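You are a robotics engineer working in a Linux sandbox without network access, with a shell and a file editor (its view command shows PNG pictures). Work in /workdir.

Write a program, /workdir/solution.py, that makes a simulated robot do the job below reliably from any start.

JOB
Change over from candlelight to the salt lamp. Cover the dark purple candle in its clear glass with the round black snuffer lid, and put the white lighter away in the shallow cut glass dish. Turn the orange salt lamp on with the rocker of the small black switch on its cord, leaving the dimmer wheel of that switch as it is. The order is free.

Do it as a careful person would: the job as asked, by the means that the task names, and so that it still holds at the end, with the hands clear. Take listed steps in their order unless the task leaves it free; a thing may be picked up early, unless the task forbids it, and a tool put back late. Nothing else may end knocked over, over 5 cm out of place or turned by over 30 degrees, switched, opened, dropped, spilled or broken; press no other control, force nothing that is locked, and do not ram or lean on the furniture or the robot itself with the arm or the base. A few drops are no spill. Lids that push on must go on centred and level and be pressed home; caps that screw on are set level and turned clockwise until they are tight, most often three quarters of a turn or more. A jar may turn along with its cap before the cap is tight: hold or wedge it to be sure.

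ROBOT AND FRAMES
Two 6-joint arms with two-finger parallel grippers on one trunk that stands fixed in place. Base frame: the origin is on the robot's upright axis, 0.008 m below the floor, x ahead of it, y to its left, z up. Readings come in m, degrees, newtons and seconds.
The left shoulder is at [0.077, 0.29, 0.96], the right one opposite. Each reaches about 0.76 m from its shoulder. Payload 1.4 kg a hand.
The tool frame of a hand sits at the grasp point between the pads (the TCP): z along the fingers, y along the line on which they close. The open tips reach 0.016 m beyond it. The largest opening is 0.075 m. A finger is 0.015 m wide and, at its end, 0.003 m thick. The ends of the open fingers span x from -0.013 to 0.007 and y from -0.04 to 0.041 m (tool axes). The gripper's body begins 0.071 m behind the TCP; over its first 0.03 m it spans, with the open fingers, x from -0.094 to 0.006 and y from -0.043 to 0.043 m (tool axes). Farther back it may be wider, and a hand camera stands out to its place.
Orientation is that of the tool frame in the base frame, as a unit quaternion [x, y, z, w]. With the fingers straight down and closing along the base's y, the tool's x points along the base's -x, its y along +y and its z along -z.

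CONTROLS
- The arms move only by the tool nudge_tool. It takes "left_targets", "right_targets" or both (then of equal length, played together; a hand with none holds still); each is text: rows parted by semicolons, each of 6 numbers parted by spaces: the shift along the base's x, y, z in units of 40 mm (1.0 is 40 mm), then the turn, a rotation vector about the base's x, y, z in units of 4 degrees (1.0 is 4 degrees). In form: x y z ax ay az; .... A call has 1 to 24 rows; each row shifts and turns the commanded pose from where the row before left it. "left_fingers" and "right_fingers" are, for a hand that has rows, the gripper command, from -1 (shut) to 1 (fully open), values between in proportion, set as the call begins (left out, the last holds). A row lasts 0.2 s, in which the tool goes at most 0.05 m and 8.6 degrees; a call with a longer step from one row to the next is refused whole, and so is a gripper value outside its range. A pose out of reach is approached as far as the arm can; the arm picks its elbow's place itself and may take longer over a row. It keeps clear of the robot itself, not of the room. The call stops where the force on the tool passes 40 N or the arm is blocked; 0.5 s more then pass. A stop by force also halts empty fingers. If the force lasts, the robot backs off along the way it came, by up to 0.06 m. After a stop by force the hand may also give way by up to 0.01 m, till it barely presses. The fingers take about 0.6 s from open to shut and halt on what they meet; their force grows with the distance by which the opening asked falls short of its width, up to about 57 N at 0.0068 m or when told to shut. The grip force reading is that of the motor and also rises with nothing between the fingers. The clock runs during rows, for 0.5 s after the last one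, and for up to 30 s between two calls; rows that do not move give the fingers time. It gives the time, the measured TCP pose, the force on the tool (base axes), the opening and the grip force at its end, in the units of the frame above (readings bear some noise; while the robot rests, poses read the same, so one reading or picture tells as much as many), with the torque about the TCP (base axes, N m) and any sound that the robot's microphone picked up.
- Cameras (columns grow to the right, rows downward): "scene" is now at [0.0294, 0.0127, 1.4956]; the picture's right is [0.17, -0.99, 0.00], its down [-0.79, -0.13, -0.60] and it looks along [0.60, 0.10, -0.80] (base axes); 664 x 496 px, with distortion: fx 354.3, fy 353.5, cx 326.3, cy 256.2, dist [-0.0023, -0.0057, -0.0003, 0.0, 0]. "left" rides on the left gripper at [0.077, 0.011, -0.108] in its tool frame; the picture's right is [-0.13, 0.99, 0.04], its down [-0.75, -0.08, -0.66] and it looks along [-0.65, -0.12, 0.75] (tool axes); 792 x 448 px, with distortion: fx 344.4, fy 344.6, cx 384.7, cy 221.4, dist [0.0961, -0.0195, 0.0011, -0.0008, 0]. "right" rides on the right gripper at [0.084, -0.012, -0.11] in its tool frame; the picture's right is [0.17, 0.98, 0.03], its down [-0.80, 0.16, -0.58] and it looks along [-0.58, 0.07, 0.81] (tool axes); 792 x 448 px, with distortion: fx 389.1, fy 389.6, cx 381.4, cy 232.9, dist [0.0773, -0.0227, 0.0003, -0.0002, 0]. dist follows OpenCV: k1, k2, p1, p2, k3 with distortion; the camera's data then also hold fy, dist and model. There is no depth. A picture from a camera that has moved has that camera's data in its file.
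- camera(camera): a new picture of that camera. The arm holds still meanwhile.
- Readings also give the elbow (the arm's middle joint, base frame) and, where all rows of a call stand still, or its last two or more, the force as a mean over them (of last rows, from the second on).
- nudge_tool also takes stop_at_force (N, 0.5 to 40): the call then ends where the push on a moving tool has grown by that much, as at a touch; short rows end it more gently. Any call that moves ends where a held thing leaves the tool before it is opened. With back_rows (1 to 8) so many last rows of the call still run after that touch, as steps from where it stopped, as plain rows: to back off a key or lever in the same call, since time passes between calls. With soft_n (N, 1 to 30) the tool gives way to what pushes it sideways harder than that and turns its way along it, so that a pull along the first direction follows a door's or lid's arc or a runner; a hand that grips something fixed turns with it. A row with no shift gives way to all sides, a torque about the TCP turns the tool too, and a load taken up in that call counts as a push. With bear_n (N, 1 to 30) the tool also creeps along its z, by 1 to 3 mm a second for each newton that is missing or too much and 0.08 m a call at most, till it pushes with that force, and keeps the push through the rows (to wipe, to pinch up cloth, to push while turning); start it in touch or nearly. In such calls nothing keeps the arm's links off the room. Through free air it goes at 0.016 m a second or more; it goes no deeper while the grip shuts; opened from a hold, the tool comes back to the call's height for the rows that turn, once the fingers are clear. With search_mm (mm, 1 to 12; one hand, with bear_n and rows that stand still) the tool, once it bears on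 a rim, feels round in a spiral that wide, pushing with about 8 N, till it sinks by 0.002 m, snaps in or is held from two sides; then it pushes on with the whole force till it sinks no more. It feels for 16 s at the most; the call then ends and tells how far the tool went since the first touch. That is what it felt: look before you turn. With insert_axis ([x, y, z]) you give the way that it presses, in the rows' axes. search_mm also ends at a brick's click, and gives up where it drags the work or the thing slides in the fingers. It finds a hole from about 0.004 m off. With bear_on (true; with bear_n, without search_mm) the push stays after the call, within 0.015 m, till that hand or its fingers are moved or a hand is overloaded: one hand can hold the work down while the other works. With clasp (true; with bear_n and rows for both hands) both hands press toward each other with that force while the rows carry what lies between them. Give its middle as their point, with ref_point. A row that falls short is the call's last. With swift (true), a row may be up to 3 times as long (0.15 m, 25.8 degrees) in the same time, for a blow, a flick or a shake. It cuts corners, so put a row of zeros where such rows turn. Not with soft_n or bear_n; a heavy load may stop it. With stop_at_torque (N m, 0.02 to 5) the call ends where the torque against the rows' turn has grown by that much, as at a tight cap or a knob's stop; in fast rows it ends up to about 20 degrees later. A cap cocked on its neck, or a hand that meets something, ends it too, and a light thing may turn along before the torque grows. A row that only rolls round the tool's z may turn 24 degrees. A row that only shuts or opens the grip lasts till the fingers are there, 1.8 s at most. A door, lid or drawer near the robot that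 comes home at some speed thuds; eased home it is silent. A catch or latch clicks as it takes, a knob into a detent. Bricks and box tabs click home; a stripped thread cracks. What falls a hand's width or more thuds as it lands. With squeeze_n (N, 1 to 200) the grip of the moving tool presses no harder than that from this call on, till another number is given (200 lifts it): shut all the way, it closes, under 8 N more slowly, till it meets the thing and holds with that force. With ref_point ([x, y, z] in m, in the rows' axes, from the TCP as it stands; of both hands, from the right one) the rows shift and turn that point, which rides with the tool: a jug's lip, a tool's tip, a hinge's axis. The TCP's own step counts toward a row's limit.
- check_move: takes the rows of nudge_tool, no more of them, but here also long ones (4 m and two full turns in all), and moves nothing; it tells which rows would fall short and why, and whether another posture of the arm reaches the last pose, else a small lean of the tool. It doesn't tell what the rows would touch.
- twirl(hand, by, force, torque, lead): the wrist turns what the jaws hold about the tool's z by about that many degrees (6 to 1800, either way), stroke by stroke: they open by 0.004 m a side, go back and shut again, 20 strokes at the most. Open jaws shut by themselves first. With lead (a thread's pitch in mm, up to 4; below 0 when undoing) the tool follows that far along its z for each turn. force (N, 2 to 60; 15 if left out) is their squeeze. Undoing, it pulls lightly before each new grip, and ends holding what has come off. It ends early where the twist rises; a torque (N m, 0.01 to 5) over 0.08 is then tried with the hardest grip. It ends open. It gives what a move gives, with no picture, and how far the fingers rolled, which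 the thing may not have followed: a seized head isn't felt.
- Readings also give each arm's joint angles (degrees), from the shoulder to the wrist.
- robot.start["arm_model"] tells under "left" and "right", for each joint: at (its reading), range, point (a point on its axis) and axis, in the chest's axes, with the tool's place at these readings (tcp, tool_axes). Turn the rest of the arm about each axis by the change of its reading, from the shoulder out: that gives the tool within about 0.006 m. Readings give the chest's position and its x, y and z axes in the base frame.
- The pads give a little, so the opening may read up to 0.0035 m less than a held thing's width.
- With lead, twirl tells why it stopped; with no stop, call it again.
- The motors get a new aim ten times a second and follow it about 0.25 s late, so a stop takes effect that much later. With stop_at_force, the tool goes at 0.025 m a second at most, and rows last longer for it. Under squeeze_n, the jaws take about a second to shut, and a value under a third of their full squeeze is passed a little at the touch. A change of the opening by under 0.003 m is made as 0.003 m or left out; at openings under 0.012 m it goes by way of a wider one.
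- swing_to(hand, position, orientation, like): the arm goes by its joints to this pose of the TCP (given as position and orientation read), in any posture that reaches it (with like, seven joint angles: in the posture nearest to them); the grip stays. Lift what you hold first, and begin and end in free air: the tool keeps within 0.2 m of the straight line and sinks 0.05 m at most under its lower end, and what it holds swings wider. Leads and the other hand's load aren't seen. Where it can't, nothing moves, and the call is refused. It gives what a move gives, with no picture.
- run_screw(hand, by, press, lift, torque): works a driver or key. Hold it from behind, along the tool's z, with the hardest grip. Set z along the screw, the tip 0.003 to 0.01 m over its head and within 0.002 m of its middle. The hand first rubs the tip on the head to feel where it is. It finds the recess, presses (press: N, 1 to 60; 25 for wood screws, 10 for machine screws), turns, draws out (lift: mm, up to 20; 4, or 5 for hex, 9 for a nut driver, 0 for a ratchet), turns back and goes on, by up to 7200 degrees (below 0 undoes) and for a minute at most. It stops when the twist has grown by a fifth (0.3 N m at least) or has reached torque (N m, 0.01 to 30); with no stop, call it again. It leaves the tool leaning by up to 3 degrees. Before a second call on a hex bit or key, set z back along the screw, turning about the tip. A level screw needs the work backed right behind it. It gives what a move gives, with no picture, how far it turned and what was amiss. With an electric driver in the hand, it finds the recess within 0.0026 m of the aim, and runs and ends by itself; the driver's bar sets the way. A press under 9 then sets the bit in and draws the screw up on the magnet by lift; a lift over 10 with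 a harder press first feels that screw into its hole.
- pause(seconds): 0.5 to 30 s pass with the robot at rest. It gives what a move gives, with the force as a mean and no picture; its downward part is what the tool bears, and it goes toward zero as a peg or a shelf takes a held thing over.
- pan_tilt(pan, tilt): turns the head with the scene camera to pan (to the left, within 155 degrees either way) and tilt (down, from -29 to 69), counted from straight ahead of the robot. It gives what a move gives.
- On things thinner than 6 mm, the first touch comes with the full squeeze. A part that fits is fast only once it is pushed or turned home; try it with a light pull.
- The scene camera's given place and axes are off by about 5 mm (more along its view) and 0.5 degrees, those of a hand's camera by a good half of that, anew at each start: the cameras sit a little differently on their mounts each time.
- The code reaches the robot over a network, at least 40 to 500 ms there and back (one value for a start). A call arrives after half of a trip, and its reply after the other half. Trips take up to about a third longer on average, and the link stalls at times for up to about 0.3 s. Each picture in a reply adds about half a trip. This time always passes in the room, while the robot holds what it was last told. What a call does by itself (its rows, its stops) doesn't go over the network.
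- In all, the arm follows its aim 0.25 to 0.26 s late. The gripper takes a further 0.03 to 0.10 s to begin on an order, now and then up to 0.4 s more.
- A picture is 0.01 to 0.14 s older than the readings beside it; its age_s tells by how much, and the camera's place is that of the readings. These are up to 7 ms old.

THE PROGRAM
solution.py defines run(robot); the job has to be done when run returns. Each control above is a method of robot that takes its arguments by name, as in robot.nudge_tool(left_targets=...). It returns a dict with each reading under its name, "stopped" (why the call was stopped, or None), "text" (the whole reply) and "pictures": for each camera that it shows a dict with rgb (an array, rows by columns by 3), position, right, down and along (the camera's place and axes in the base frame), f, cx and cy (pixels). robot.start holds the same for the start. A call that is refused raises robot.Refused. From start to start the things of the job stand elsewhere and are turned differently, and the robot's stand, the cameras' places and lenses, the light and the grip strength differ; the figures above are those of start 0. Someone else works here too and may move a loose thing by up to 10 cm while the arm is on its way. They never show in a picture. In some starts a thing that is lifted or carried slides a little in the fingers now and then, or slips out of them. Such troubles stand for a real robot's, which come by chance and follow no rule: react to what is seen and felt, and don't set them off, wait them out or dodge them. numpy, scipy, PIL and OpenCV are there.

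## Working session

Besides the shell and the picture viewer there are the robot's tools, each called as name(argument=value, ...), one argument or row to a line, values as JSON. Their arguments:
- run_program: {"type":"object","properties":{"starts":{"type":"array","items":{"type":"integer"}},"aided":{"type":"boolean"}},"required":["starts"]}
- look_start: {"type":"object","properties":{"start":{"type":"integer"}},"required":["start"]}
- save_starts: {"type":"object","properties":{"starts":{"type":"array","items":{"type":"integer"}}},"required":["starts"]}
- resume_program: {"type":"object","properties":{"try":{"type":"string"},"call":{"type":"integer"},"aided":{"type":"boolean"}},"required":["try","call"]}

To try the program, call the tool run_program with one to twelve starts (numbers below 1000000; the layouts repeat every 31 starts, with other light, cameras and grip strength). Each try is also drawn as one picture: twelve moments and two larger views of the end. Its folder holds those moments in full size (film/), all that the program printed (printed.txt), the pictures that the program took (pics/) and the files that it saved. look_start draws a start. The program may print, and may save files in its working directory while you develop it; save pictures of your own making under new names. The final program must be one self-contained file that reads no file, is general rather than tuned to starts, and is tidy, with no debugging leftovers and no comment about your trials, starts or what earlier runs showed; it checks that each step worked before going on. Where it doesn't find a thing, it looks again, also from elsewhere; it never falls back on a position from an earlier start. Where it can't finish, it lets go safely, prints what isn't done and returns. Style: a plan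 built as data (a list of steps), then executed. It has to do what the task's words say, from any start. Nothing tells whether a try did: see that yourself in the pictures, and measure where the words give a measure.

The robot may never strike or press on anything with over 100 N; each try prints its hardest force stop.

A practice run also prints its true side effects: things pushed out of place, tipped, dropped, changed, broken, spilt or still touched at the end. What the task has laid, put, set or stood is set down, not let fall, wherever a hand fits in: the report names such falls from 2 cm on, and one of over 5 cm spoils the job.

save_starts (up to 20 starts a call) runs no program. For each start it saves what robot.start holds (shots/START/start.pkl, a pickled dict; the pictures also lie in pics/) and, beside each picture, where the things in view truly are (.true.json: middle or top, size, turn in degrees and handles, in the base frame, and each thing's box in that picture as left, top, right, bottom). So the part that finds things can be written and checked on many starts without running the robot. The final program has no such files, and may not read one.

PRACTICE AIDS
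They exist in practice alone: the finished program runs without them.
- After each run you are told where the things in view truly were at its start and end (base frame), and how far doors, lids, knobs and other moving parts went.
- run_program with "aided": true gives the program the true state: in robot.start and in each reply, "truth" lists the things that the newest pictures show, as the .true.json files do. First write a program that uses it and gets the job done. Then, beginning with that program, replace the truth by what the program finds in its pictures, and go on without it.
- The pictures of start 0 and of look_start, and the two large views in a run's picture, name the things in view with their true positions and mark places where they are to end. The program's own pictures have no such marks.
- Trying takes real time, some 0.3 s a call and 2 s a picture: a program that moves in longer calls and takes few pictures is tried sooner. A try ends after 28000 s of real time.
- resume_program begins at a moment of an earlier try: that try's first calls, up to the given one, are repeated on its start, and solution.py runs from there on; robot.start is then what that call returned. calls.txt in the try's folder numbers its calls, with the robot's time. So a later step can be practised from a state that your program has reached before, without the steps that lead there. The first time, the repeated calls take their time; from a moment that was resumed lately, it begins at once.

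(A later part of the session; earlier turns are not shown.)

```bash
cd /workdir && cat src/b_views.py src/c_things.py
```

```text
# ---------------------------------------------------------------------------
# Pictures, and the calibration of arms and cameras from them.
# ---------------------------------------------------------------------------

# Outline of a finger as its hand's camera sees it (tool axes, y from the pad).
FINGER_EDGE = np.array([[-0.043, 0, -0.04], [-0.0124, 0, 0.0092], [0.0012, 0, 0.016],
                        [0.0055, 0, 0.016], [0.0055, 0.0032, 0.016],
                        [0.004, 0.0086, -0.0082], [0.004, 0.0239, -0.045]])
FINGER_ROOT = np.array([[0.005, 0.028, -0.052], [0.005, 0.028, -0.095], [-0.06, 0, -0.07]])
CARRIAGE = np.array([[0.006, y, z] for y, z in
                     [(-0.065, -0.06), (0.065, -0.06), (0.065, -0.1), (-0.065, -0.1)]])

# A camera's corrections: joint offsets, shift of the arm, shift and turn of the mount.
OFFSETS, SHIFT, MOUNT_SHIFT, MOUNT_TURN = slice(0, 6), slice(6, 9), slice(9, 12), slice(12, 15)
HAND_SPREAD = np.r_[1, 1.5, 1.5, 3, 3, 3, [0.012] * 3, 0.002, 0.002, 0.004, [0.3] * 3]
SCENE_SPREAD = np.r_[[0] * 9, 0.003, 0.003, 0.006, [0.5] * 3]
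PLAY_SPREAD = np.array([0.15, 0.05, 0.05, 0.1, 0.1, 0.1])


def blur(image, sigma):
    return cv2.GaussianBlur(image.astype(np.float32), (0, 0), sigma)


def disc(radius):
    size = 2 * int(round(radius)) + 1
    return cv2.getStructuringElement(cv2.MORPH_ELLIPSE, (size, size))


def sample(image, pixels):
    """Bilinear values of an image at any array of pixel places; zero outside."""
    flat = pixels.reshape(-1, 2).astype(np.float32)
    table = np.resize(flat, (len(flat) // 512 + 1, 512, 2))
    values = cv2.remap(image, table, None, cv2.INTER_LINEAR)
    return values.reshape((-1,) + image.shape[2:])[:len(flat)].reshape(
        pixels.shape[:-1] + image.shape[2:])


class Lens:
    def __init__(self, picture):
        self.focal = np.array([picture["f"], picture.get("fy", picture["f"])])
        self.middle = np.array([picture["cx"], picture["cy"]])
        self.dist = picture.get("dist", np.zeros(5))
        self.shape = picture["rgb"].shape[:2]

    def pixels(self, local):
        depth = np.maximum(local[..., 2], 1e-3)
        x, y = local[..., 0] / depth, local[..., 1] / depth
        k1, k2, p1, p2, _ = self.dist
        r2 = np.minimum(x * x + y * y, 2.5)
        xy = np.clip(x * y, -1, 1)
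        gain = 1 + r2 * (k1 + k2 * r2)
        u = x * gain + 2 * p1 * xy + p2 * (r2 + 2 * np.minimum(x * x, 2.5))
        v = y * gain + 2 * p2 * xy + p1 * (r2 + 2 * np.minimum(y * y, 2.5))
        return np.clip(np.stack([u, v], -1) * self.focal + self.middle, -5000, 5000)


class HandCamera(Lens):
    def __init__(self, start, side):
        picture = start["pictures"][side]
        super().__init__(picture)
        tool = Rotation.from_quat(start[side + "_orientation"]).as_matrix()
        self.place = (np.array(picture["position"]) - start[side + "_position"]) @ tool
        self.axes = tool.T @ np.array([picture[k] for k in ("right", "down", "along")]).T

    def unmasked(self, opening, load=()):
        """The part of the picture that neither the gripper nor its load hides."""
        finger = np.r_[FINGER_EDGE, FINGER_ROOT] + [0, opening / 2, 0]
        outlines = [self.pixels((part - self.place) @ self.axes).astype(np.int32)
                    for part in (finger, finger * [1, -1, 1], CARRIAGE)]
        if len(load):
            outlines.append(cv2.convexHull(
                self.pixels((load - self.place) @ self.axes).astype(np.int32)))
        mask = np.ones(self.shape, np.uint8)
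        for outline in outlines:
            cv2.fillPoly(mask, [outline], 0)
        return cv2.erode(mask, disc(6)).astype(np.float32)

    def align(self, views):
        """Corrects the camera's place by where the open fingers show; returns the shift."""
        mean = blur(np.mean([v.rgb.max(2) / v.rgb.mean() for v in views], 0), 1.2)
        points, normals = [], []
        for sign in (1, -1):
            edge = (FINGER_EDGE + [0, FULL_OPENING / 2, 0]) * [1, sign, 1]
            edge = (edge - self.place) @ self.axes
            for a, b, count in zip(edge, edge[1:], (10, 4, 1, 4, 8, 10)):
                along = unit(self.pixels(b) - self.pixels(a))
                points += [a + (b - a) * (k + 0.5) / count for k in range(count)]
                normals += [sign * 1.5 * np.array([along[1], -along[0]])] * count
        shift = np.zeros(3)
        for span, count in ((0.013, 27), (0.0015, 13)):
            shifts = shift + np.stack(mesh(*[np.linspace(-span, span, count)] * 3), -1)
            at = self.pixels(np.array(points) - shifts[:, None])
            shift = shifts[(sample(mean, at + normals) - sample(mean, at - normals)).sum(1).argmax()]
        self.place = self.place + self.axes @ shift
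        return shift


class View(Lens):
    """One picture with the best estimate of where it was taken from."""

    def __init__(self, camera, picture, joints=None, give=0):
        super().__init__(picture)
        self.camera, self.joints, self.give = camera, joints, give
        self.rgb = np.asarray(picture["rgb"])
        self.given = (np.array(picture["position"]),
                      np.array([picture[k] for k in ("right", "down", "along")]).T)
        self.position, self.axes = self.given
        self.play, self.channels = np.zeros(6), {}
        self.free = np.ones(self.shape, np.float32)
        self.light = blur(self.rgb @ np.float32([0.4, 0.45, 0.15]), 0.6)

    def pose(self, fix, play):
        position, axes = self.given
        position, axes = position + axes @ fix[MOUNT_SHIFT], axes @ spin(fix[MOUNT_TURN])
        if self.joints is None:
            return position, axes
        true_joints = self.joints + self.give + fix[OFFSETS] + play
        p, R = forward(self.camera, np.array([self.joints, true_joints]))
        change = R[1] @ R[0].T
        return p[1] + fix[SHIFT] + change @ (position - p[0]), change @ axes

    def project(self, points):
        return self.pixels((points - self.position) @ self.axes)

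    def sees(self, points):
        return sample(self.free, self.project(points)) > 0.99

    def outline(self, points):
        return cv2.convexHull(self.project(points).astype(np.int32))

    def past(self, screens):
        """The same view without what these sets of corner points hide."""
        view = copy(self)
        view.free = self.free.copy()
        for corners in screens:
            if ((corners - self.position) @ self.axes)[:, 2].min() > 0.01:
                cv2.fillConvexPoly(view.free, self.outline(corners), 0)
        return view


class Grid:
    """A square raster lying level; rows run along y and columns along x."""

    def __init__(self, centre, half, cell):
        self.cell, self.size = cell, 2 * int(half / cell) + 1
        self.corner = np.array(centre[:2]) - cell * (self.size // 2)
        steps = np.arange(self.size) * cell
        self.xy = (np.stack(np.meshgrid(steps, steps), -1) + self.corner).astype(np.float32)

    def at(self, z):
        return np.dstack([self.xy, np.full(self.xy.shape[:2], z, np.float32)])

    def index(self, points):
        return (points[..., :2] - self.corner) / self.cell

    def point(self, index, z):
        xy = self.corner + np.asarray(index) * self.cell
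        return np.concatenate([xy, np.full(xy.shape[:-1] + (1,), z)], -1)


def texture_from_above(view, grid, z, scale):
    """The picture laid onto the table, reduced to its local contrast, and where it counts."""
    points = grid.at(z)
    at = view.project(points)
    valid = (sample(view.free, at) > 0.99) & (unit(points - view.position)[..., 2] < -0.45)
    light = np.log(sample(view.light, at) + 10) * valid
    fine = blur(light, 1) / (blur(valid, 1) + 1e-6)
    coarse = blur(light, scale) / (blur(valid, scale) + 1e-6)
    return np.tanh((fine - coarse) / 0.15) * valid, valid


def peak_offset(before, top, after):
    return 0.5 * (before - after) / min(before - 2 * top + after, -1e-6)


def match_views(views, pairs, grid, z, patch, search):
    """Places on the table that two views share: (view, view, ray in the first, in the second)."""
    size, flats, usable, corners = 2 * patch + 1, {}, {}, {}
    for i in {i for pair in pairs for i in pair}:
        flat, valid = texture_from_above(views[i], grid, z, patch / 2.5)
        usable[i] = cv2.boxFilter(valid.astype(np.float32), -1, (size, size),
                                  borderType=cv2.BORDER_CONSTANT) > 0.9
        found = cv2.goodFeaturesToTrack(flat, 400, 0.003, patch, blockSize=patch,
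                                        mask=usable[i].astype(np.uint8))
        corners[i] = [] if found is None else found[:, 0].astype(int)
        flats[i] = np.pad(flat, patch + search)
    matches = []
    for i, j in pairs:
        for x, y in corners[i]:
            if not usable[j][y, x]:
                continue
            template = flats[i][y + search:y + search + size, x + search:x + search + size]
            window = flats[j][y:y + 2 * search + size, x:x + 2 * search + size]
            fit = cv2.matchTemplate(window, template, cv2.TM_CCOEFF_NORMED)
            _, best, _, (u, v) = cv2.minMaxLoc(fit)
            if best > 0.65 and 0 < u < 2 * search and 0 < v < 2 * search:
                there = (x + u - search + peak_offset(*fit[v, u - 1:u + 2]),
                         y + v - search + peak_offset(*fit[v - 1:v + 2, u]))
                matches.append((i, j, *[(grid.point(at, z) - w.position) @ w.axes
                                        for w, at in ((views[i], (x, y)), (views[j], there))]))
    return matches


class Calibration:
    """Finds the table's height and the errors of arms and cameras that make the pictures agree."""

    def __init__(self, table):
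        self.table = table
        self.fix = {camera: np.zeros(15) for camera in SIDES + ("scene",)}
        self.tips, self.views, self.matches = {}, [], []

    def place(self, view):
        view.position, view.axes = view.pose(self.fix[view.camera], view.play)

    def pin_fingers(self, side, camera, views):
        """Notes where the point between the fingertips lies in the camera's axes."""
        given = ([0, 0, TIP] - camera.place) @ camera.axes
        self.fix[side][MOUNT_SHIFT] = shift = camera.align(views)
        self.tips[side] = given, given - shift

    def add(self, views, centre, half, stages):
        """Takes in new views; a stage is (cell, patch, search, tolerance)."""
        first, kept = len(self.views), self.matches
        self.views += views
        for view in views:
            self.place(view)
        pairs = [(j, i) for j in range(first, len(self.views)) for i in range(j)]
        for cell, patch, search, tolerance in stages:
            grid = Grid(centre, half, cell)
            self.matches = kept + match_views(self.views, pairs, grid, self.table, patch, search)
            if len(self.matches) > len(kept):
                self.adjust(tolerance)

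    def adjust(self, tolerance):
        """Robust Gauss-Newton steps; the unknowns are counted in their expected spreads."""
        views, cameras = self.views, list(self.fix)
        one, two, ray_one, ray_two = map(np.array, zip(*self.matches))
        spread = np.r_[HAND_SPREAD, HAND_SPREAD, SCENE_SPREAD, 0.05, np.tile(PLAY_SPREAD, len(views))]
        now = np.concatenate([self.fix[c] for c in cameras] + [[0]] + [v.play for v in views])
        x = np.divide(now, spread, out=np.zeros(len(now)), where=spread > 0)
        owned = [np.r_[15 * cameras.index(v.camera) + np.arange(15), 46 + 6 * k + np.arange(6)]
                 for k, v in enumerate(views)]
        rough = np.array([v.camera == "scene" for v in views])
        noise = tolerance + 0.001 * (rough[one] | rough[two])

        def pose(k, x):
            values = (x * spread)[owned[k]]
            return views[k].pose(values[:15], values[15:])

        def landing(index, rays, poses, rates, table):
            """Where rays meet the table, their slopes, and the place's derivatives."""
            position = np.array([p for p, _ in poses])[index]
            d = rotate(np.array([axes for _, axes in poses])[index], rays)
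            slope, drop = d[:, :2] / d[:, 2:], table - position[:, 2:]
            onto = np.concatenate([np.broadcast_to(np.eye(2), (len(d), 2, 2)), -slope[..., None]], 2)
            lever = np.cross((d * drop / d[:, 2:])[:, None], onto)
            local = np.concatenate([onto, lever], 2) @ rates[index]
            jacobian = np.zeros((len(d), 2, len(x)), np.float32)
            np.put_along_axis(jacobian, np.array(owned)[index][:, None], local, 2)
            jacobian[:, :, 45] = slope * spread[45]
            return position[:, :2] + slope * drop, slope, jacobian

        def priors(x):
            rows = [x]
            for side, (given, seen) in self.tips.items():
                fix = (x * spread)[15 * cameras.index(side):][:15]
                miss = (given - fix[MOUNT_SHIFT]) @ spin(fix[MOUNT_TURN]) - seen
                rows.append(miss / [0.0001, 0.0001, 0.0003])
            return np.concatenate(rows)

        nudges = np.eye(len(x)) * 1e-3
        prior_rates = np.array([priors(x + n) - priors(x) for n in nudges]).T / 1e-3
        rates = np.zeros((len(views), 6, 21))
        for k in range(len(views)):
            position, axes = pose(k, x)
            for column, n in enumerate(nudges[owned[k]]):
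                moved, turned = pose(k, x + n)
                change = turned @ np.linalg.inv(axes)
                rates[k, :, column] = np.r_[moved - position, change[[2, 0, 1], [1, 2, 0]]] / 1e-3
        for width in (6, 4, 3, 2, 1.5, 1, 1, 1):
            poses, table = [pose(k, x) for k in range(len(views))], self.table + x[45] * spread[45]
            a, b = (landing(i, rays, poses, rates, table) for i, rays in ((one, ray_one), (two, ray_two)))
            along = unit(a[1] - b[1])
            frame = np.stack([along, along[:, ::-1] * [1, -1]], 1) / noise[:, None, None]
            miss, jacobian = rotate(frame, a[0] - b[0]), frame.astype(np.float32) @ (a[2] - b[2])
            # A match off the table's plane misses along the parallax, but still tells across it.
            weight = 0.1 / (1 + (np.c_[norm(miss), miss[:, 1]] / width) ** 2) ** 2
            jacobian = jacobian.reshape(-1, len(x))
            weighted = jacobian.T * weight.ravel()
            x = x - np.linalg.solve(weighted @ jacobian + prior_rates.T @ prior_rates,
                                    weighted @ miss.ravel() + prior_rates.T @ priors(x))
        values = x * spread
        self.table += values[45]
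        self.fix = {c: values[15 * k:15 * k + 15] for k, c in enumerate(cameras)}
        agreed = norm(miss) < 1.5
        self.support = np.bincount(np.r_[one[agreed], two[agreed]], minlength=len(views))
        for view, columns in zip(views, owned):
            view.play = values[columns[15:]]
            self.place(view)


SURVEY_STAGES = [(0.003, 14, 28, 0.008), (0.003, 12, 14, 0.004), (0.002, 10, 10, 0.002),
                 (0.001, 12, 6, 0.0008)]


# ---------------------------------------------------------------------------
# Finding the things by their outlines. A pose is (x, y, yaw in degrees); a row of an
# outline is (x, y, normal x, normal y, lower edge, upper edge, undercut of the lower edge).
# ---------------------------------------------------------------------------

LID_RADIUS, LID_HEIGHT, KNOB_RADIUS = 0.032, 0.026, 0.008
GLASS_RADIUS, GLASS_HEIGHT, WAX_RADIUS, WAX_HEIGHT = 0.029, 0.076, 0.026, 0.05
LIGHTER_SIZE, LIGHTER_NECK = np.array([0.08, 0.022, 0.0115]), 0.024
DISH_HALF, DISH_HEIGHT, DISH_FLARE, DISH_FLOOR = 0.041, 0.022, 0.005, 0.007
SWITCH_SIZE, DIAL_PLACE, DIAL_TOP = np.array([0.062, 0.024, 0.014]), 0.014, 0.02
LAMP_RADIUS, LAMP_HEIGHT = 0.052, 0.19


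def ring(radius, low, high, count=24, uprights=0):
    """The outline of a cylinder; x points away from the camera."""
    normals = heading(np.arange(count) * 360 / count + 180 / count)[:, :2]
    rows = [[*(radius * n), *n, low, high, 0] for n in normals]
    rows += [[0, s * radius, 0, s, z, z, 0] for s in (1, -1)
             for z in np.linspace(low, high, uprights + 2)[1:-1]]
    return np.array(rows)


def flanks(x0, x1, half, low, high, count, undercut=0):
    return np.array([[x, s * half, 0, s, low, high, undercut] for s in (1, -1)
                     for x in np.linspace(x0, x1, 2 * count + 1)[1::2]])


def end_face(x, sign, ys, low, high):
    return np.array([[x, y, sign, 0, low, high, 0] for y in ys])


def square(half, low, high, count=7, undercut=0):
    two = flanks(undercut - half, half - undercut, half, low, high, count, undercut)
    return np.r_[two, two[:, [1, 0, 3, 2, 4, 5, 6]]]


def channel(view, name):
    """Feature images of a view, made when first asked for."""
    if name not in view.channels:
        red, green, blue = np.moveaxis(np.log(blur(view.rgb, 0.7) + 12), 2, 0)
        light = np.log(view.light + 12)
        view.channels.update(red=red, blue=blue, white=blue - 0.4 * red,
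                             orange=blur(red - green, 1.5),
                             grain=np.log(blur(abs(light - blur(light, 1.3)), 1.2) + 0.008))
    return view.channels[name]


class Probe:
    """Reads one view along the outlines of a thing, at many poses at once."""

    def __init__(self, view, poses, z, fine, is_round):
        self.view, self.z, self.fine = view, np.broadcast_to(z, len(poses))[:, None], fine
        self.xy = poses[:, None, :2].astype(np.float32)
        sight = np.c_[poses[:, :2], self.z] - view.position
        pixel = norm(sight) / view.focal[0] / np.sqrt(np.maximum(-unit(sight)[:, 2], 0.05))
        self.weight = 1 / np.maximum(pixel, 0.0005)
        self.gap = np.maximum(1.3 * pixel, 0.001 if fine else 0.0035)[:, None, None]
        yaw = bearing(sight) if is_round else poses[:, 2]
        self.frame = turn(2, -yaw)[:, :2, :2].astype(np.float32)

    def read(self, name, outline, gaps):
        xy, normal = self.xy + outline[:, :2] @ self.frame, outline[:, 2:4] @ self.frame
        low, high, undercut = outline[:, 4:].T
        eye = self.view.position
        slant = ((xy - eye[:2]) * normal).sum(-1) / np.maximum(eye[2] - self.z, 0.01)
        top_shows = slant * (high - low) > -undercut
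        xy = xy - normal * np.where(top_shows, 0, undercut)[..., None]
        z = self.z + np.where(top_shows, high, low)
        at = self.view.project(np.array([np.dstack([xy + g * self.gap * normal, z]) for g in gaps]))
        return sample(channel(self.view, name), at), (sample(self.view.free, at) > 0.99).all(0)

    def tally(self, contrast, seen):
        """Weighted sum of the softly limited contrasts, and the sum of the weights."""
        value = np.tanh(contrast * (0.5 if self.fine else 1))
        return np.array([(value * seen).mean(1), seen.mean(1)]) * self.weight

    def step(self, name, outline, rise, width=1):
        """The channel rises by about `rise` from inside the outline to outside."""
        (inside, outside), seen = self.read(name, outline, (-width, width))
        return self.tally((outside - inside) / rise, seen)

    def line(self, name, outline, depth):
        """The outline is a thin dark line wherever it shows against something bright."""
        (inside, on, outside), seen = self.read(name, outline, (-1.3, 0, 1.3))
        return self.tally(np.maximum(np.minimum(inside, outside) - on, 0) / depth, seen)

    def against_ground(self, name, inner, outline):
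        (inside,), seen = self.read(name, inner, (0,))
        (outside,), _ = self.read(name, outline, (2,))
        return np.median(outside, 1)[:, None] - inside, seen

    def filled(self, name, inner, outline, rise):
        """The channel is lower at the inner points than round the outline."""
        difference, seen = self.against_ground(name, inner, outline)
        return self.tally(difference / rise, seen)

    def clear(self, name, inner, outline, tolerance):
        """The ground shows through at the inner points, dimmed by less than the tolerance."""
        difference, seen = self.against_ground(name, inner, outline)
        return self.tally(4 * (1 - difference / tolerance), seen)


def lid_cues(probe):
    edge = ring(LID_RADIUS, 0.0005, 0.003)
    return [probe.step("red", edge, 0.5),
            probe.filled("red", ring(0.016, 0.005, 0.005, 8), edge, 0.5)]


def candle_cues(probe):
    wax = ring(WAX_RADIUS, 0.006, WAX_HEIGHT, 20, 4)
    rim = probe.line("red", ring(GLASS_RADIUS - 0.0008, GLASS_HEIGHT, GLASS_HEIGHT, 32), 0.2)
    edge = probe.step("red", wax, 0.5)
    return [edge + rim * [[1], [0]] * (1 if probe.fine else 0.2),
            probe.filled("red", ring(0.012, 0.015, 0.04, 8), wax, 0.5)]


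def lighter_cues(probe):
    end, half, top = LIGHTER_SIZE * [0.5, 0.5, 0.9]
    across = (-0.006, 0, 0.006)
    head = np.r_[flanks(LIGHTER_NECK, end, half, 0.002, top, 3), end_face(end, 1, across, 0.002, top)]
    body = np.r_[flanks(-end, LIGHTER_NECK, half, 0.004, top, 7), end_face(-end, -1, across, 0.004, top)]
    return [probe.step("red", head, 0.6),
            probe.step("blue", end_face(LIGHTER_NECK, -1, across, top, top), 0.6),
            probe.step("white", body, -0.2)]


def dish_cues(probe):
    rim = square(DISH_HALF + 0.003, 0.001, DISH_HEIGHT, undercut=DISH_FLARE)
    wall = square(DISH_HALF - 0.005, 0.015, 0.015)
    return [probe.step("grain", rim, -0.5, 1.6), probe.filled("grain", wall, rim, -0.5),
            probe.clear("red", wall, rim, 0.8)]


def switch_cues(probe):
    end, half, top = SWITCH_SIZE * [0.5, 0.5, 0.9]
    beside_cord = (-0.009, -0.007, 0.007, 0.009)
    sides = flanks(-end, end, half, 0.002, top, 7)
    ends = np.r_[end_face(end, 1, beside_cord, 0.002, top), end_face(-end, -1, beside_cord, 0.002, top)]
    return [probe.step("red", sides, 0.25), probe.step("red", ends, 0.25),
            probe.filled("red", flanks(-end, end, 0.003, top, top, 4), sides, 0.25)]


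def lamp_cues(probe):
    edge = ring(LAMP_RADIUS - 0.004, 0.01, LAMP_HEIGHT - 0.04, 16, 6)
    foot = ring(LAMP_RADIUS - 0.004, 0.005, 0.005)
    return [probe.step("orange", edge, -0.25, 3), probe.step("blue", foot[foot[:, 0] < 0], 0.5, 3),
            probe.filled("orange", ring(0.025, 0.03, 0.13, 8, 4), edge, -0.25)]


class Kind(NamedTuple):
    """How a thing shows in pictures."""
    cues: Callable
    period: int          # yaw after which it looks the same; 0 if it is round
    least: float         # lowest score at which it counts as seen
    channel: str         # its most telling patch shows in this channel,
    contrast: float      # stands out by about this much,
    patch: tuple         # has this half length, half width and rounding,
    height: float        # and lies this high
    lead: float = 0.0    # and this far ahead of the middle


KINDS = {
    "lamp": Kind(lamp_cues, 0, 0.55, "orange", 0.2, (0, 0, 0.05), 0.08),
    "candle": Kind(candle_cues, 0, 0.72, "red", -0.4, (0, 0, WAX_RADIUS), 0.028),
    "lid": Kind(lid_cues, 0, 0.8, "red", -0.4, (0, 0, LID_RADIUS), 0.003),
    "dish": Kind(dish_cues, 90, 0.55, "grain", 0.3, (DISH_HALF, DISH_HALF, 0), 0.018),
    "lighter": Kind(lighter_cues, 360, 0.55, "red", -0.8, (0, 0, 0.009), 0.008, 0.032),
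    "switch": Kind(switch_cues, 180, 0.7, "red", -0.2, (*SWITCH_SIZE[:2] / 2, 0), 0.008),
}


def box_distance(xy, length, width, rounding):
    """Signed distance from a rounded rectangle given by its half sizes."""
    beyond = abs(xy) - [length, width]
    return norm(np.maximum(beyond, 0)) + np.minimum(beyond.max(-1), 0) - rounding


def rate(kind, views, poses, z, fine=False):
    """How well the views bear out each pose, from 0 to about 1."""
    sums = sum(np.array(kind.cues(Probe(v, poses, z, fine, not kind.period))) for v in views)
    cues = np.maximum(sums[:, 0] / (sums[:, 1] + 15), 0.01)
    return np.exp(np.log(cues).mean(0))


def pose_spread(kind, reach, steps, swing, turns):
    shifts = np.linspace(-reach, reach, steps)
    return np.stack(mesh(shifts, shifts, np.linspace(-swing, swing, turns) if kind.period else [0]), 1)


def likely_patches(kind, views, centre, radius, z):
    """Places where the views, laid over each other, show the thing's telling patch."""
    size = sum(kind.patch[1:])
    grid, stamp = Grid(centre, radius + 0.08, 0.002), Grid((0, 0), 0.07, 0.002)
    points, total, count = grid.at(z + kind.height), np.zeros(grid.xy.shape[:2], np.float32), 0.5
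    for view in views:
        at = view.project(points)
        flat, seen = sample(channel(view, kind.channel), at), np.floor(sample(view.free, at))
        window = (int(5 * size / grid.cell),) * 2
        ground = cv2.blur(flat * seen, window) / (cv2.blur(seen, window) + 1e-6)
        total, count = total + np.tanh((flat - ground) / kind.contrast) * seen, count + seen
    response = 0
    for yaw in range(0, kind.period if kind.patch[0] else 1, 15):
        edge = box_distance(stamp.xy @ turn(2, yaw)[:2, :2], *kind.patch) / min(0.5 * size, 0.008)
        inside, outside = (np.maximum(d, 0) * np.exp(-d ** 2) for d in (-edge, edge))
        kernel = inside / inside.sum() - outside / outside.sum()
        response = np.maximum(response, cv2.filter2D(total / count, -1, kernel))
    peaks = (response == ndimage.maximum_filter(response, 9)) & (response > 0)
    peaks &= norm(grid.xy - centre[:2]) < radius + kind.lead
    return grid.xy[peaks][np.argsort(-response[peaks])][:int(6 + 50 * radius)]


def refine(kind, views, pose, z):
    for reach, swing in ((0.003, 6), (0.0015, 3), (0.0006, 1.2)):
        poses = pose + pose_spread(kind, reach, 7, swing, 5)
        pose = poses[rate(kind, views, poses, z, True).argmax()]
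    return pose


def candidates(name, views, centre, radius, z):
    """The likeliest poses of a thing round a place, best first, as (score, pose)."""
    kind = KINDS[name]
    yaws = np.arange(0, kind.period or 1, 15)
    seeds = likely_patches(kind, views, centre, radius, z)
    if not len(seeds):
        return []
    poses = np.array([np.c_[seed - kind.lead * heading(yaws)[:, :2], yaws] for seed in seeds])
    for spread, keep in ((pose_spread(kind, 0.004, 3, 0, 1), 8),
                         (pose_spread(kind, 0.006, 5, 10, 5), 4),
                         (pose_spread(kind, 0.003, 5, 4, 3), 4)):
        poses = (poses[:, :, None] + spread).reshape(len(poses), -1, 3)
        scores = rate(kind, views, poses.reshape(-1, 3), z).reshape(len(poses), -1)
        order = np.argsort(-scores.max(1))[:keep]
        poses, scores = poses[order, scores.argmax(1)[order]][:, None], scores.max(1)[order]
    return list(zip(scores, poses[:, 0]))


def white_mark(views, middle):
    """How strongly the brightest small spot stands out on a dial's face at that place."""
    grid, total, weights = Grid(middle, 0.014, 0.0005), 0, 1e-6
    for view in views:
        if view.sees(middle):
            flat = sample(channel(view, "red"), view.project(grid.at(middle[2])))
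            weight = norm(view.position - middle) ** -2
            total, weights = total + weight * cv2.morphologyEx(flat, cv2.MORPH_TOPHAT, disc(5)), weights + weight
    return np.max(total * (norm(grid.xy - middle[:2]) < 0.007)) / weights
```

```bash
cd /workdir && cat src/d_space.py src/e_motion.py
```

```text
# ---------------------------------------------------------------------------
# Free space: what stands on the table, and the room that an arm takes up.
# ---------------------------------------------------------------------------

# Upright solids of each thing: (shift along x, half length, half width, rounding, height).
SOLIDS = {
    "lamp": [(0, 0, 0, LAMP_RADIUS + 0.008, LAMP_HEIGHT + 0.005)],
    "candle": [(0, 0, 0, GLASS_RADIUS, GLASS_HEIGHT)],
    "lid": [(0, 0, 0, LID_RADIUS, 0.008), (0, 0, 0, KNOB_RADIUS, LID_HEIGHT)],
    "dish": [(0, DISH_HALF, DISH_HALF, 0, DISH_HEIGHT)],
    "lighter": [(0, *LIGHTER_SIZE[:2] / 2, 0, LIGHTER_SIZE[2])],
    "switch": [(0, *SWITCH_SIZE[:2] / 2, 0, DIAL_TOP)],
}
FIXED, TALL = ("lamp", "switch"), ("lamp", "candle")
TALLEST, AMPLE = 0.22, 0.085


class Thing:
    """A thing where it was last seen: the middle of its foot, and its yaw."""

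    def __init__(self, name, pose, z):
        self.name, self.foot, self.yaw = name, np.r_[pose[:2], z], pose[2]

    @property
    def pose(self):
        return np.r_[self.foot[:2], self.yaw]

    def point(self, local):
        return self.foot + np.asarray(local) @ turn(2, -self.yaw)

    def corners(self, margin=0.0):
        around = heading(np.arange(16) * 22.5 + 11.25)
        return self.point(np.concatenate([
            np.sign(around) * [length, width, 0] + around * (rounding + margin) + [x, 0, z]
            for x, length, width, rounding, height in SOLIDS[self.name] for z in (0, height)]))

    def distance(self, points):
        local = (points - self.foot) @ turn(2, self.yaw)
        gaps = []
        for x, length, width, rounding, height in SOLIDS[self.name]:
            aside = box_distance(local[..., :2] - [x, 0], length, width, rounding)
            above = local[..., 2] - height
            gaps.append(np.where(np.minimum(aside, above) > 0, np.hypot(aside, above),
                                 np.maximum(aside, above)))
        return np.min(gaps, 0)


def hand_spheres(opening):
    """The gripper as rows (x, y, z, radius) in tool axes: fingers, carriage, motor, camera."""
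    sections = [(0.016, 0.001, 0.003), (0.009, -0.0125, 0.005), (-0.008, -0.024, 0.009),
                (-0.027, -0.038, 0.017), (-0.048, -0.058, 0.026)]
    rows = [[x, sign * (opening / 2 + y), z, 0] for z, back, thick in sections for sign in (1, -1)
            for x, y in ((0.006, thick), (back / 2, thick), (back, 0.7 * thick))]
    rows += [[x, y, -0.074, 0.003] for x in np.linspace(-0.091, 0.003, 5)
             for y in np.linspace(-0.04, 0.04, 5)]
    rows += [[x, y, -0.095, 0.012] for x in (-0.082, -0.044, -0.006) for y in (-0.031, 0.031)]
    rows += [[-0.044, 0, z, 0.036] for z in (-0.115, -0.14, -0.166)]
    rows += [[x, 0, -0.125, 0.01] for x in (0.015, 0.038, 0.06)]
    rows += [[x, y, z, 0.011] for x, z in ((0.084, -0.116), (0.087, -0.13)) for y in (-0.012, 0.012)]
    return np.array(rows)


def arm_spheres(side, q, hand):
    """Centres and radii of spheres that cover the arm and the given hand."""
    elbow, wrist, knuckle, p, R = links(side, q)
    limb = [knuckle] + [wrist + (elbow - wrist) * share for share in (0, 0.2, 0.4, 0.6, 0.8, 1)]
    limb += [elbow + (ARM_BASE[side] - elbow) * share for share in (0.25, 0.5, 0.75)]
    centres = np.concatenate([p[..., None, :] + hand[:, :3] @ np.swapaxes(R, -1, -2),
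                              np.stack(limb, -2)], -2)
    return centres, np.r_[hand[:, 3], [0.042] * len(limb)]


def bare_pixels(view, centre):
    """Where a view shows the cloth, or something as bright and smooth behind the table."""
    points = Grid(centre, 0.15, 0.005).at(centre[2])
    at = view.project(points[view.sees(points)])
    if len(at) < 200:
        return None
    red, orange, grain = (channel(view, name) for name in ("red", "orange", "grain"))
    level = np.median(sample(red, at))
    at = at[sample(red, at) >= level]
    bare = ((red > level - 0.55) & (orange < np.median(sample(orange, at)) + 0.3)
            & (grain < np.median(sample(grain, at)) + 0.6))
    _, labels, stats, _ = cv2.connectedComponentsWithStats(bare.astype(np.uint8), connectivity=4)
    return bare & (stats[labels, cv2.CC_STAT_AREA] > 150)


def beyond_front_edge(xy, cloth):
    """How far places lie beyond the straight edge where the cloth ends toward the robot."""
    best = (-np.inf,)
    for normal in heading(bearing(-xy.mean(0)) + np.arange(-75, 76))[:, :2]:
        out = (xy @ normal - (xy @ normal).min()) / 0.005
        drop = np.convolve(np.bincount(out.astype(int), cloth), [-1] * 5 + [1] * 5, "valid")
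        if drop.max() > best[0]:
            best = drop.max(), (out - drop.argmax() - 5) * 0.005
    return best[1]


def carve(views, masks, feet):
    """Raises a column on each foot for as long as it hides the cloth in nearly all views."""
    heights, doubt = np.zeros((2, len(feet)))
    for height in np.arange(0.012, TALLEST, 0.008):
        live = np.flatnonzero(doubt < 4)
        clear, covered = sum(sample(mask, view.project(feet[live] + height * UP))
                             for view, mask in zip(views, masks)).T
        taken = clear < 0.2 * covered - (0.3 if height > 0.1 else 0.1)
        doubt[live] = np.where(taken, np.maximum(doubt[live] - 0.5, 0), doubt[live] + 1)
        heights[live[taken & (doubt[live] < 2)]] = height + 0.004
    return heights


class Room:
    """The things of the job, and a height map of all else, carved out of the views.

    Without views, all is taken to be as tall as the tallest thing."""

    def __init__(self, things, table, views=()):
        self.things, self.table = things, table
        self.centre = np.mean([thing.foot for thing in things.values()], 0)
        self.grid = Grid(self.centre, 0.5, 0.005)
        self.heights, self.inland = np.zeros((2,) + self.grid.xy.shape[:2], np.float32)
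        if views:
            self.chart(views)
        else:
            self.heights[:] = TALLEST - 0.01
        self.heights[~self.known_zone()] = 1
        free = np.arange(0, 0.4, self.grid.cell) >= self.heights[..., None]
        self.field = ndimage.distance_transform_edt(free).astype(np.float32) * self.grid.cell

    def chart(self, views):
        views, masks = zip(*[(v, self.evidence(v, bare)) for v in views
                             if (bare := bare_pixels(v, self.centre)) is not None])
        feet = self.grid.at(self.table)
        near = np.min([norm(feet - thing.foot) for thing in self.things.values()], 0) < 0.28
        clear, covered = sum(sample(m, v.project(feet[near])) for v, m in zip(views, masks)).T
        self.inland[near] = -beyond_front_edge(feet[near, :2], (clear - covered) / (clear + covered + 1))
        # Next to the switch there is only its cord, which lies flat.
        cells = (self.inland > 0.012) & (self.things["switch"].distance(feet) > 0.05)
        self.heights[cells] = carve(views, masks, feet[cells])

    def evidence(self, view, bare):
        """Two layers: where the view is clear of unknown things, and where it shows some."""
        mask = np.dstack([bare, ~bare]).astype(np.float32)
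        for name in reversed(SOLIDS):
            if name in self.things:
                cv2.fillConvexPoly(mask, view.outline(self.things[name].corners(0.006)),
                                   (float(name not in TALL), 0))
        return mask * view.free[..., None]

    def known_zone(self):
        """The span between the arms and the things; there may be walls beyond it."""
        around = heading(np.arange(0, 360, 15))
        points = [base + 0.4 * around for base in ARM_BASE.values()]
        points += [thing.corners(0.055 if name in FIXED else 0.15) for name, thing in self.things.items()]
        hull = cv2.convexHull(self.grid.index(np.concatenate(points)).astype(np.int32))
        return cv2.fillConvexPoly(np.zeros(self.heights.shape, np.uint8), hull, 1) > 0

    def from_edge(self, points):
        return sample(self.inland, self.grid.index(points))

    def is_raised(self, thing):
        return thing.foot[2] > self.table + 0.003

    def distance(self, points, ignore=()):
        """How far points are from everything that stands on the table, up to AMPLE."""
        index = np.moveaxis(self.grid.index(points)[..., ::-1], -1, 0)
        level = (points[..., 2] - self.table) / self.grid.cell
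        gap = ndimage.map_coordinates(self.field, [*index, level], order=1, mode="nearest")
        for name, thing in self.things.items():
            if name not in ignore:
                corners = thing.corners()
                near = ((points > corners.min(0) - AMPLE) & (points < corners.max(0) + AMPLE)).all(-1)
                gap[near] = np.minimum(gap[near], thing.distance(points[near]))
        return np.minimum(gap, AMPLE)

    def clearance(self, arm, q, hand, ignore=()):
        """The least gap round hand and forearm at each posture; fingers may touch the table."""
        centres, radii = arm_spheres(arm.side, q.reshape(-1, 6), hand)
        centres, radii = centres[:, :-5] + arm.shift, radii[:-5]
        over_table = centres[..., 2] - self.table
        over_table[:, np.flatnonzero(hand[:, 2] > -0.03)] = AMPLE
        gap = np.minimum(self.distance(centres, ignore), over_table + 0.003) - radii
        return gap.min(1).reshape(q.shape[:-1])


# ---------------------------------------------------------------------------
# Moving an arm. Poses and joint angles are the true ones, not those that are read.
# ---------------------------------------------------------------------------

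BACKLASH = 0.15
# Degrees by which each joint's motor, and the link behind it, give way to a newton metre.
MOTOR_GIVE = np.degrees(1 / np.array([80, 80, 80, 10, 10, 10]))
LINK_GIVE = np.array([0, 0.045, 0.045, 0.2, 0.2, 0.2])


class Setback(Exception):
    """A step could not be carried through this time."""


def sag(q):
    """How far the links bend under their weight, as joint angles."""
    slopes = np.radians(np.cumsum(q[..., 1:4], -1) - [90, 104, 90])
    torques = np.cumsum((np.cos(slopes) * [8.1, 4.7, 1.4])[..., ::-1], -1)[..., ::-1]
    return torques @ np.eye(3, 6, 1) * LINK_GIVE


class Link:
    """Calls the robot and keeps its newest readings."""

    def __init__(self, robot):
        self.robot, self.state = robot, dict(robot.start)

    def call(self, name, **arguments):
        try:
            reply = getattr(self.robot, name)(**arguments)
        except self.robot.Refused as refusal:
            raise Setback(f"{name} was refused: {refusal}") from refusal
        self.state.update(reply)
        return reply


class Arm:
    def __init__(self, link, side, calibration):
        self.link, self.side, self.calibration = link, side, calibration
        self.camera = HandCamera(link.state, side)
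        self.aim, self.lead = self.read_pose(), np.zeros(6)
        self.slack, self.grip, self.load = 0.0, FULL_OPENING, np.zeros((0, 4))
        self.goal = self.pose()

    def read(self, name):
        return np.array(self.link.state[f"{self.side}_{name}"])

    def read_pose(self):
        return self.read("position"), Rotation.from_quat(self.read("orientation")).as_matrix()

    def read_joints(self):
        j, sign = self.read("joint angles"), 1 if self.side == "right" else -1
        return np.array([sign * j[0], j[1], j[3], j[4], sign * (90 - j[5]), sign * j[6]])

    @property
    def offsets(self):
        return self.calibration.fix[self.side][OFFSETS]

    @property
    def shift(self):
        return self.calibration.fix[self.side][SHIFT]

    def give(self, q):
        return sag(q) + np.eye(6)[0] * self.slack

    def joints(self):
        q = self.read_joints()
        return q + self.offsets + self.give(q)

    def pose(self):
        p, R = self.read_pose()
        model_p, model_R = forward(self.side, np.array([self.read_joints(), self.joints()]))
        return p + model_p[1] - model_p[0] + self.shift, model_R[1] @ model_R[0].T @ R

    def solve(self, p, R):
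        return inverse(self.side, p - self.shift, np.broadcast_to(R, p.shape + (3,)))

    def margin(self, q):
        """Degrees left to the nearest end of a joint's range."""
        return np.minimum(q - self.offsets - JOINT_LOW, JOINT_HIGH - q + self.offsets).min(-1)

    def hand(self):
        return np.r_[hand_spheres(self.read("opening")), self.load]

    def follow(self, path, pace=0.04, rest=0, lead=0):
        """Goes along a closely spaced joint path, `pace` metres to a row, then rests some rows.

        The motors' aim runs ahead of the path by the arm's lead, which grows by `lead` on the way."""
        leads = self.lead + np.linspace(0, 1, len(path) + 1)[1:, None] * lead
        p, R = forward(self.side, path + leads - self.offsets - self.give(path))
        p, R = np.r_[[self.aim[0]], p], np.r_[[self.aim[1]], R]
        effort = np.maximum(norm(np.diff(p, axis=0)) / pace,
                            norm(rotvec(R[1:] @ np.swapaxes(R[:-1], 1, 2))) / (150 * pace))
        clock = np.r_[0, np.cumsum(effort + 1e-9)]
        times = np.linspace(0, clock[-1], int(clock[-1]) + 2)
        p = np.transpose([np.interp(times, clock, axis) for axis in p.T])
        R = Slerp(clock, Rotation.from_matrix(R))(times)
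        rows = np.c_[np.diff(p, axis=0) / 0.04, (R[1:] * R[:-1].inv()).as_rotvec(degrees=True) / 4]
        end = forward(self.side, path[-1])
        self.aim, self.goal = (p[-1], R[-1].as_matrix()), (end[0] + self.shift, end[1])
        self.lead = leads[-1]
        return self.play(np.r_[rows, np.zeros((rest, 6))])

    def play(self, rows):
        for first in range(0, len(rows), 24):
            yaw = self.read_joints()[0]
            text = "; ".join(" ".join(f"{v:.4f}" for v in row) for row in rows[first:first + 24])
            reply = self.link.call("nudge_tool", **{
                f"{self.side}_targets": text, f"{self.side}_fingers": 2 * self.grip / FULL_OPENING - 1})
            self.slack = np.clip(self.slack + yaw - self.read_joints()[0], -BACKLASH, BACKLASH)
            if reply["stopped"]:
                self.aim, self.goal, self.lead = self.read_pose(), self.pose(), np.zeros(6)
                raise Setback(f"the {self.side} arm was stopped: {reply['stopped']}")
        return reply

    def line(self, point, pace=0.012, lead=0):
        """Goes straight to a point without turning the tool."""
        way = np.linspace(self.goal[0], point, 9)[1:]
        self.follow(self.solve(way, self.goal[1]), pace, lead=lead)

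    def creep(self, point, stride=0.011):
        """Goes straight to a point in short legs, leading each joint on by what it lags."""
        count = int(norm(point - self.goal[0]) / stride) + 1
        for leg, stop in enumerate(np.linspace(self.goal[0], point, count + 1)[1:]):
            gain = 0 if leg == 0 else 0.9 if leg < count - 1 else 0.6
            lead = self.lead + gain * (self.solve(*self.goal) - self.solve(*self.pose()))
            self.line(stop, 0.006, np.clip(lead, -1.5, 1.5) - self.lead)

    def bear(self, force):
        """Adds a push straight down at the fingertips, by winding up the soft joints."""
        p, R = forward(self.side, self.solve(*self.goal) + 0.01 * np.eye(7, 6, -1))
        height = (p + R @ [0.003, 0, TIP])[:, 2]
        torques = force * (height[0] - height[1:]) / np.radians(0.01)
        return self.follow(np.tile(self.solve(*self.goal), (12, 1)), 0.012, 2,
                           torques * (MOTOR_GIVE + LINK_GIVE))

    def fingers(self, opening):
        self.grip = opening
        self.play(np.zeros((1, 6)))
        return self.read("opening")

    def route(self, room, target):
        """The joint path to a posture that best weighs its length against close passes."""
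        ends = np.array([self.joints(), target])
        lifts = [[0, -up, fold, up - fold, 0, 0] for up, fold in
                 ((5, 0), (10, 0), (18, 0), (30, 0), (15, 15), (25, 20), (45, 35))]
        folded = np.c_[ends[:, :1], np.tile(FOLDED[1:5], (2, 1)), ends[:, 5:]]
        vias = np.r_[(ends[:, None] + lifts).reshape(-1, 6), folded]
        nodes = np.r_[ends, np.clip(vias, JOINT_LOW + self.offsets, JOINT_HIGH + self.offsets)]
        a, b = np.triu_indices(len(nodes), 1)
        legs = np.linspace(nodes[a], nodes[b], 25, axis=1)
        gaps = room.clearance(self, legs, self.hand())
        length = np.maximum(norm(np.diff(forward(self.side, legs)[0], axis=1)).sum(1),
                            abs(nodes[a] - nodes[b]).max(1) / 300)
        costs = np.zeros((len(nodes),) * 2)
        costs[a, b] = 0.03 + length * (1 + (np.maximum(0.04 - gaps, 0) / 0.02) ** 4).mean(1)
        costs[a, b] *= gaps.min(1) >= min(0.008, *gaps[0, [0, -1]] - 0.002)
        before, stops = dijkstra(costs, False, 1, True)[1], [0]
        if before[0] < 0:
            raise Setback(f"there is no free way for the {self.side} arm")
        while stops[-1] != 1:
            stops.append(before[stops[-1]])
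        return np.concatenate([np.linspace(nodes[i], nodes[j], 40) for i, j in zip(stops, stops[1:])])

    def travel(self, room, target, pace=0.04):
        self.follow(self.route(room, target)[1:], pace, 1, -self.lead)

    def fold(self, room, yaw):
        target = FOLDED + np.eye(6)[0] * yaw + self.offsets
        if abs(target - self.joints()).max() > 6:
            self.travel(room, target)

    def look(self):
        q = self.read_joints()
        picture = self.link.call("camera", camera=self.side)["pictures"][self.side]
        view = View(self.side, picture, q, self.give(q))
        view.free = self.camera.unmasked(self.read("opening"), self.load[:, :3])
        self.calibration.place(view)
        return view
```

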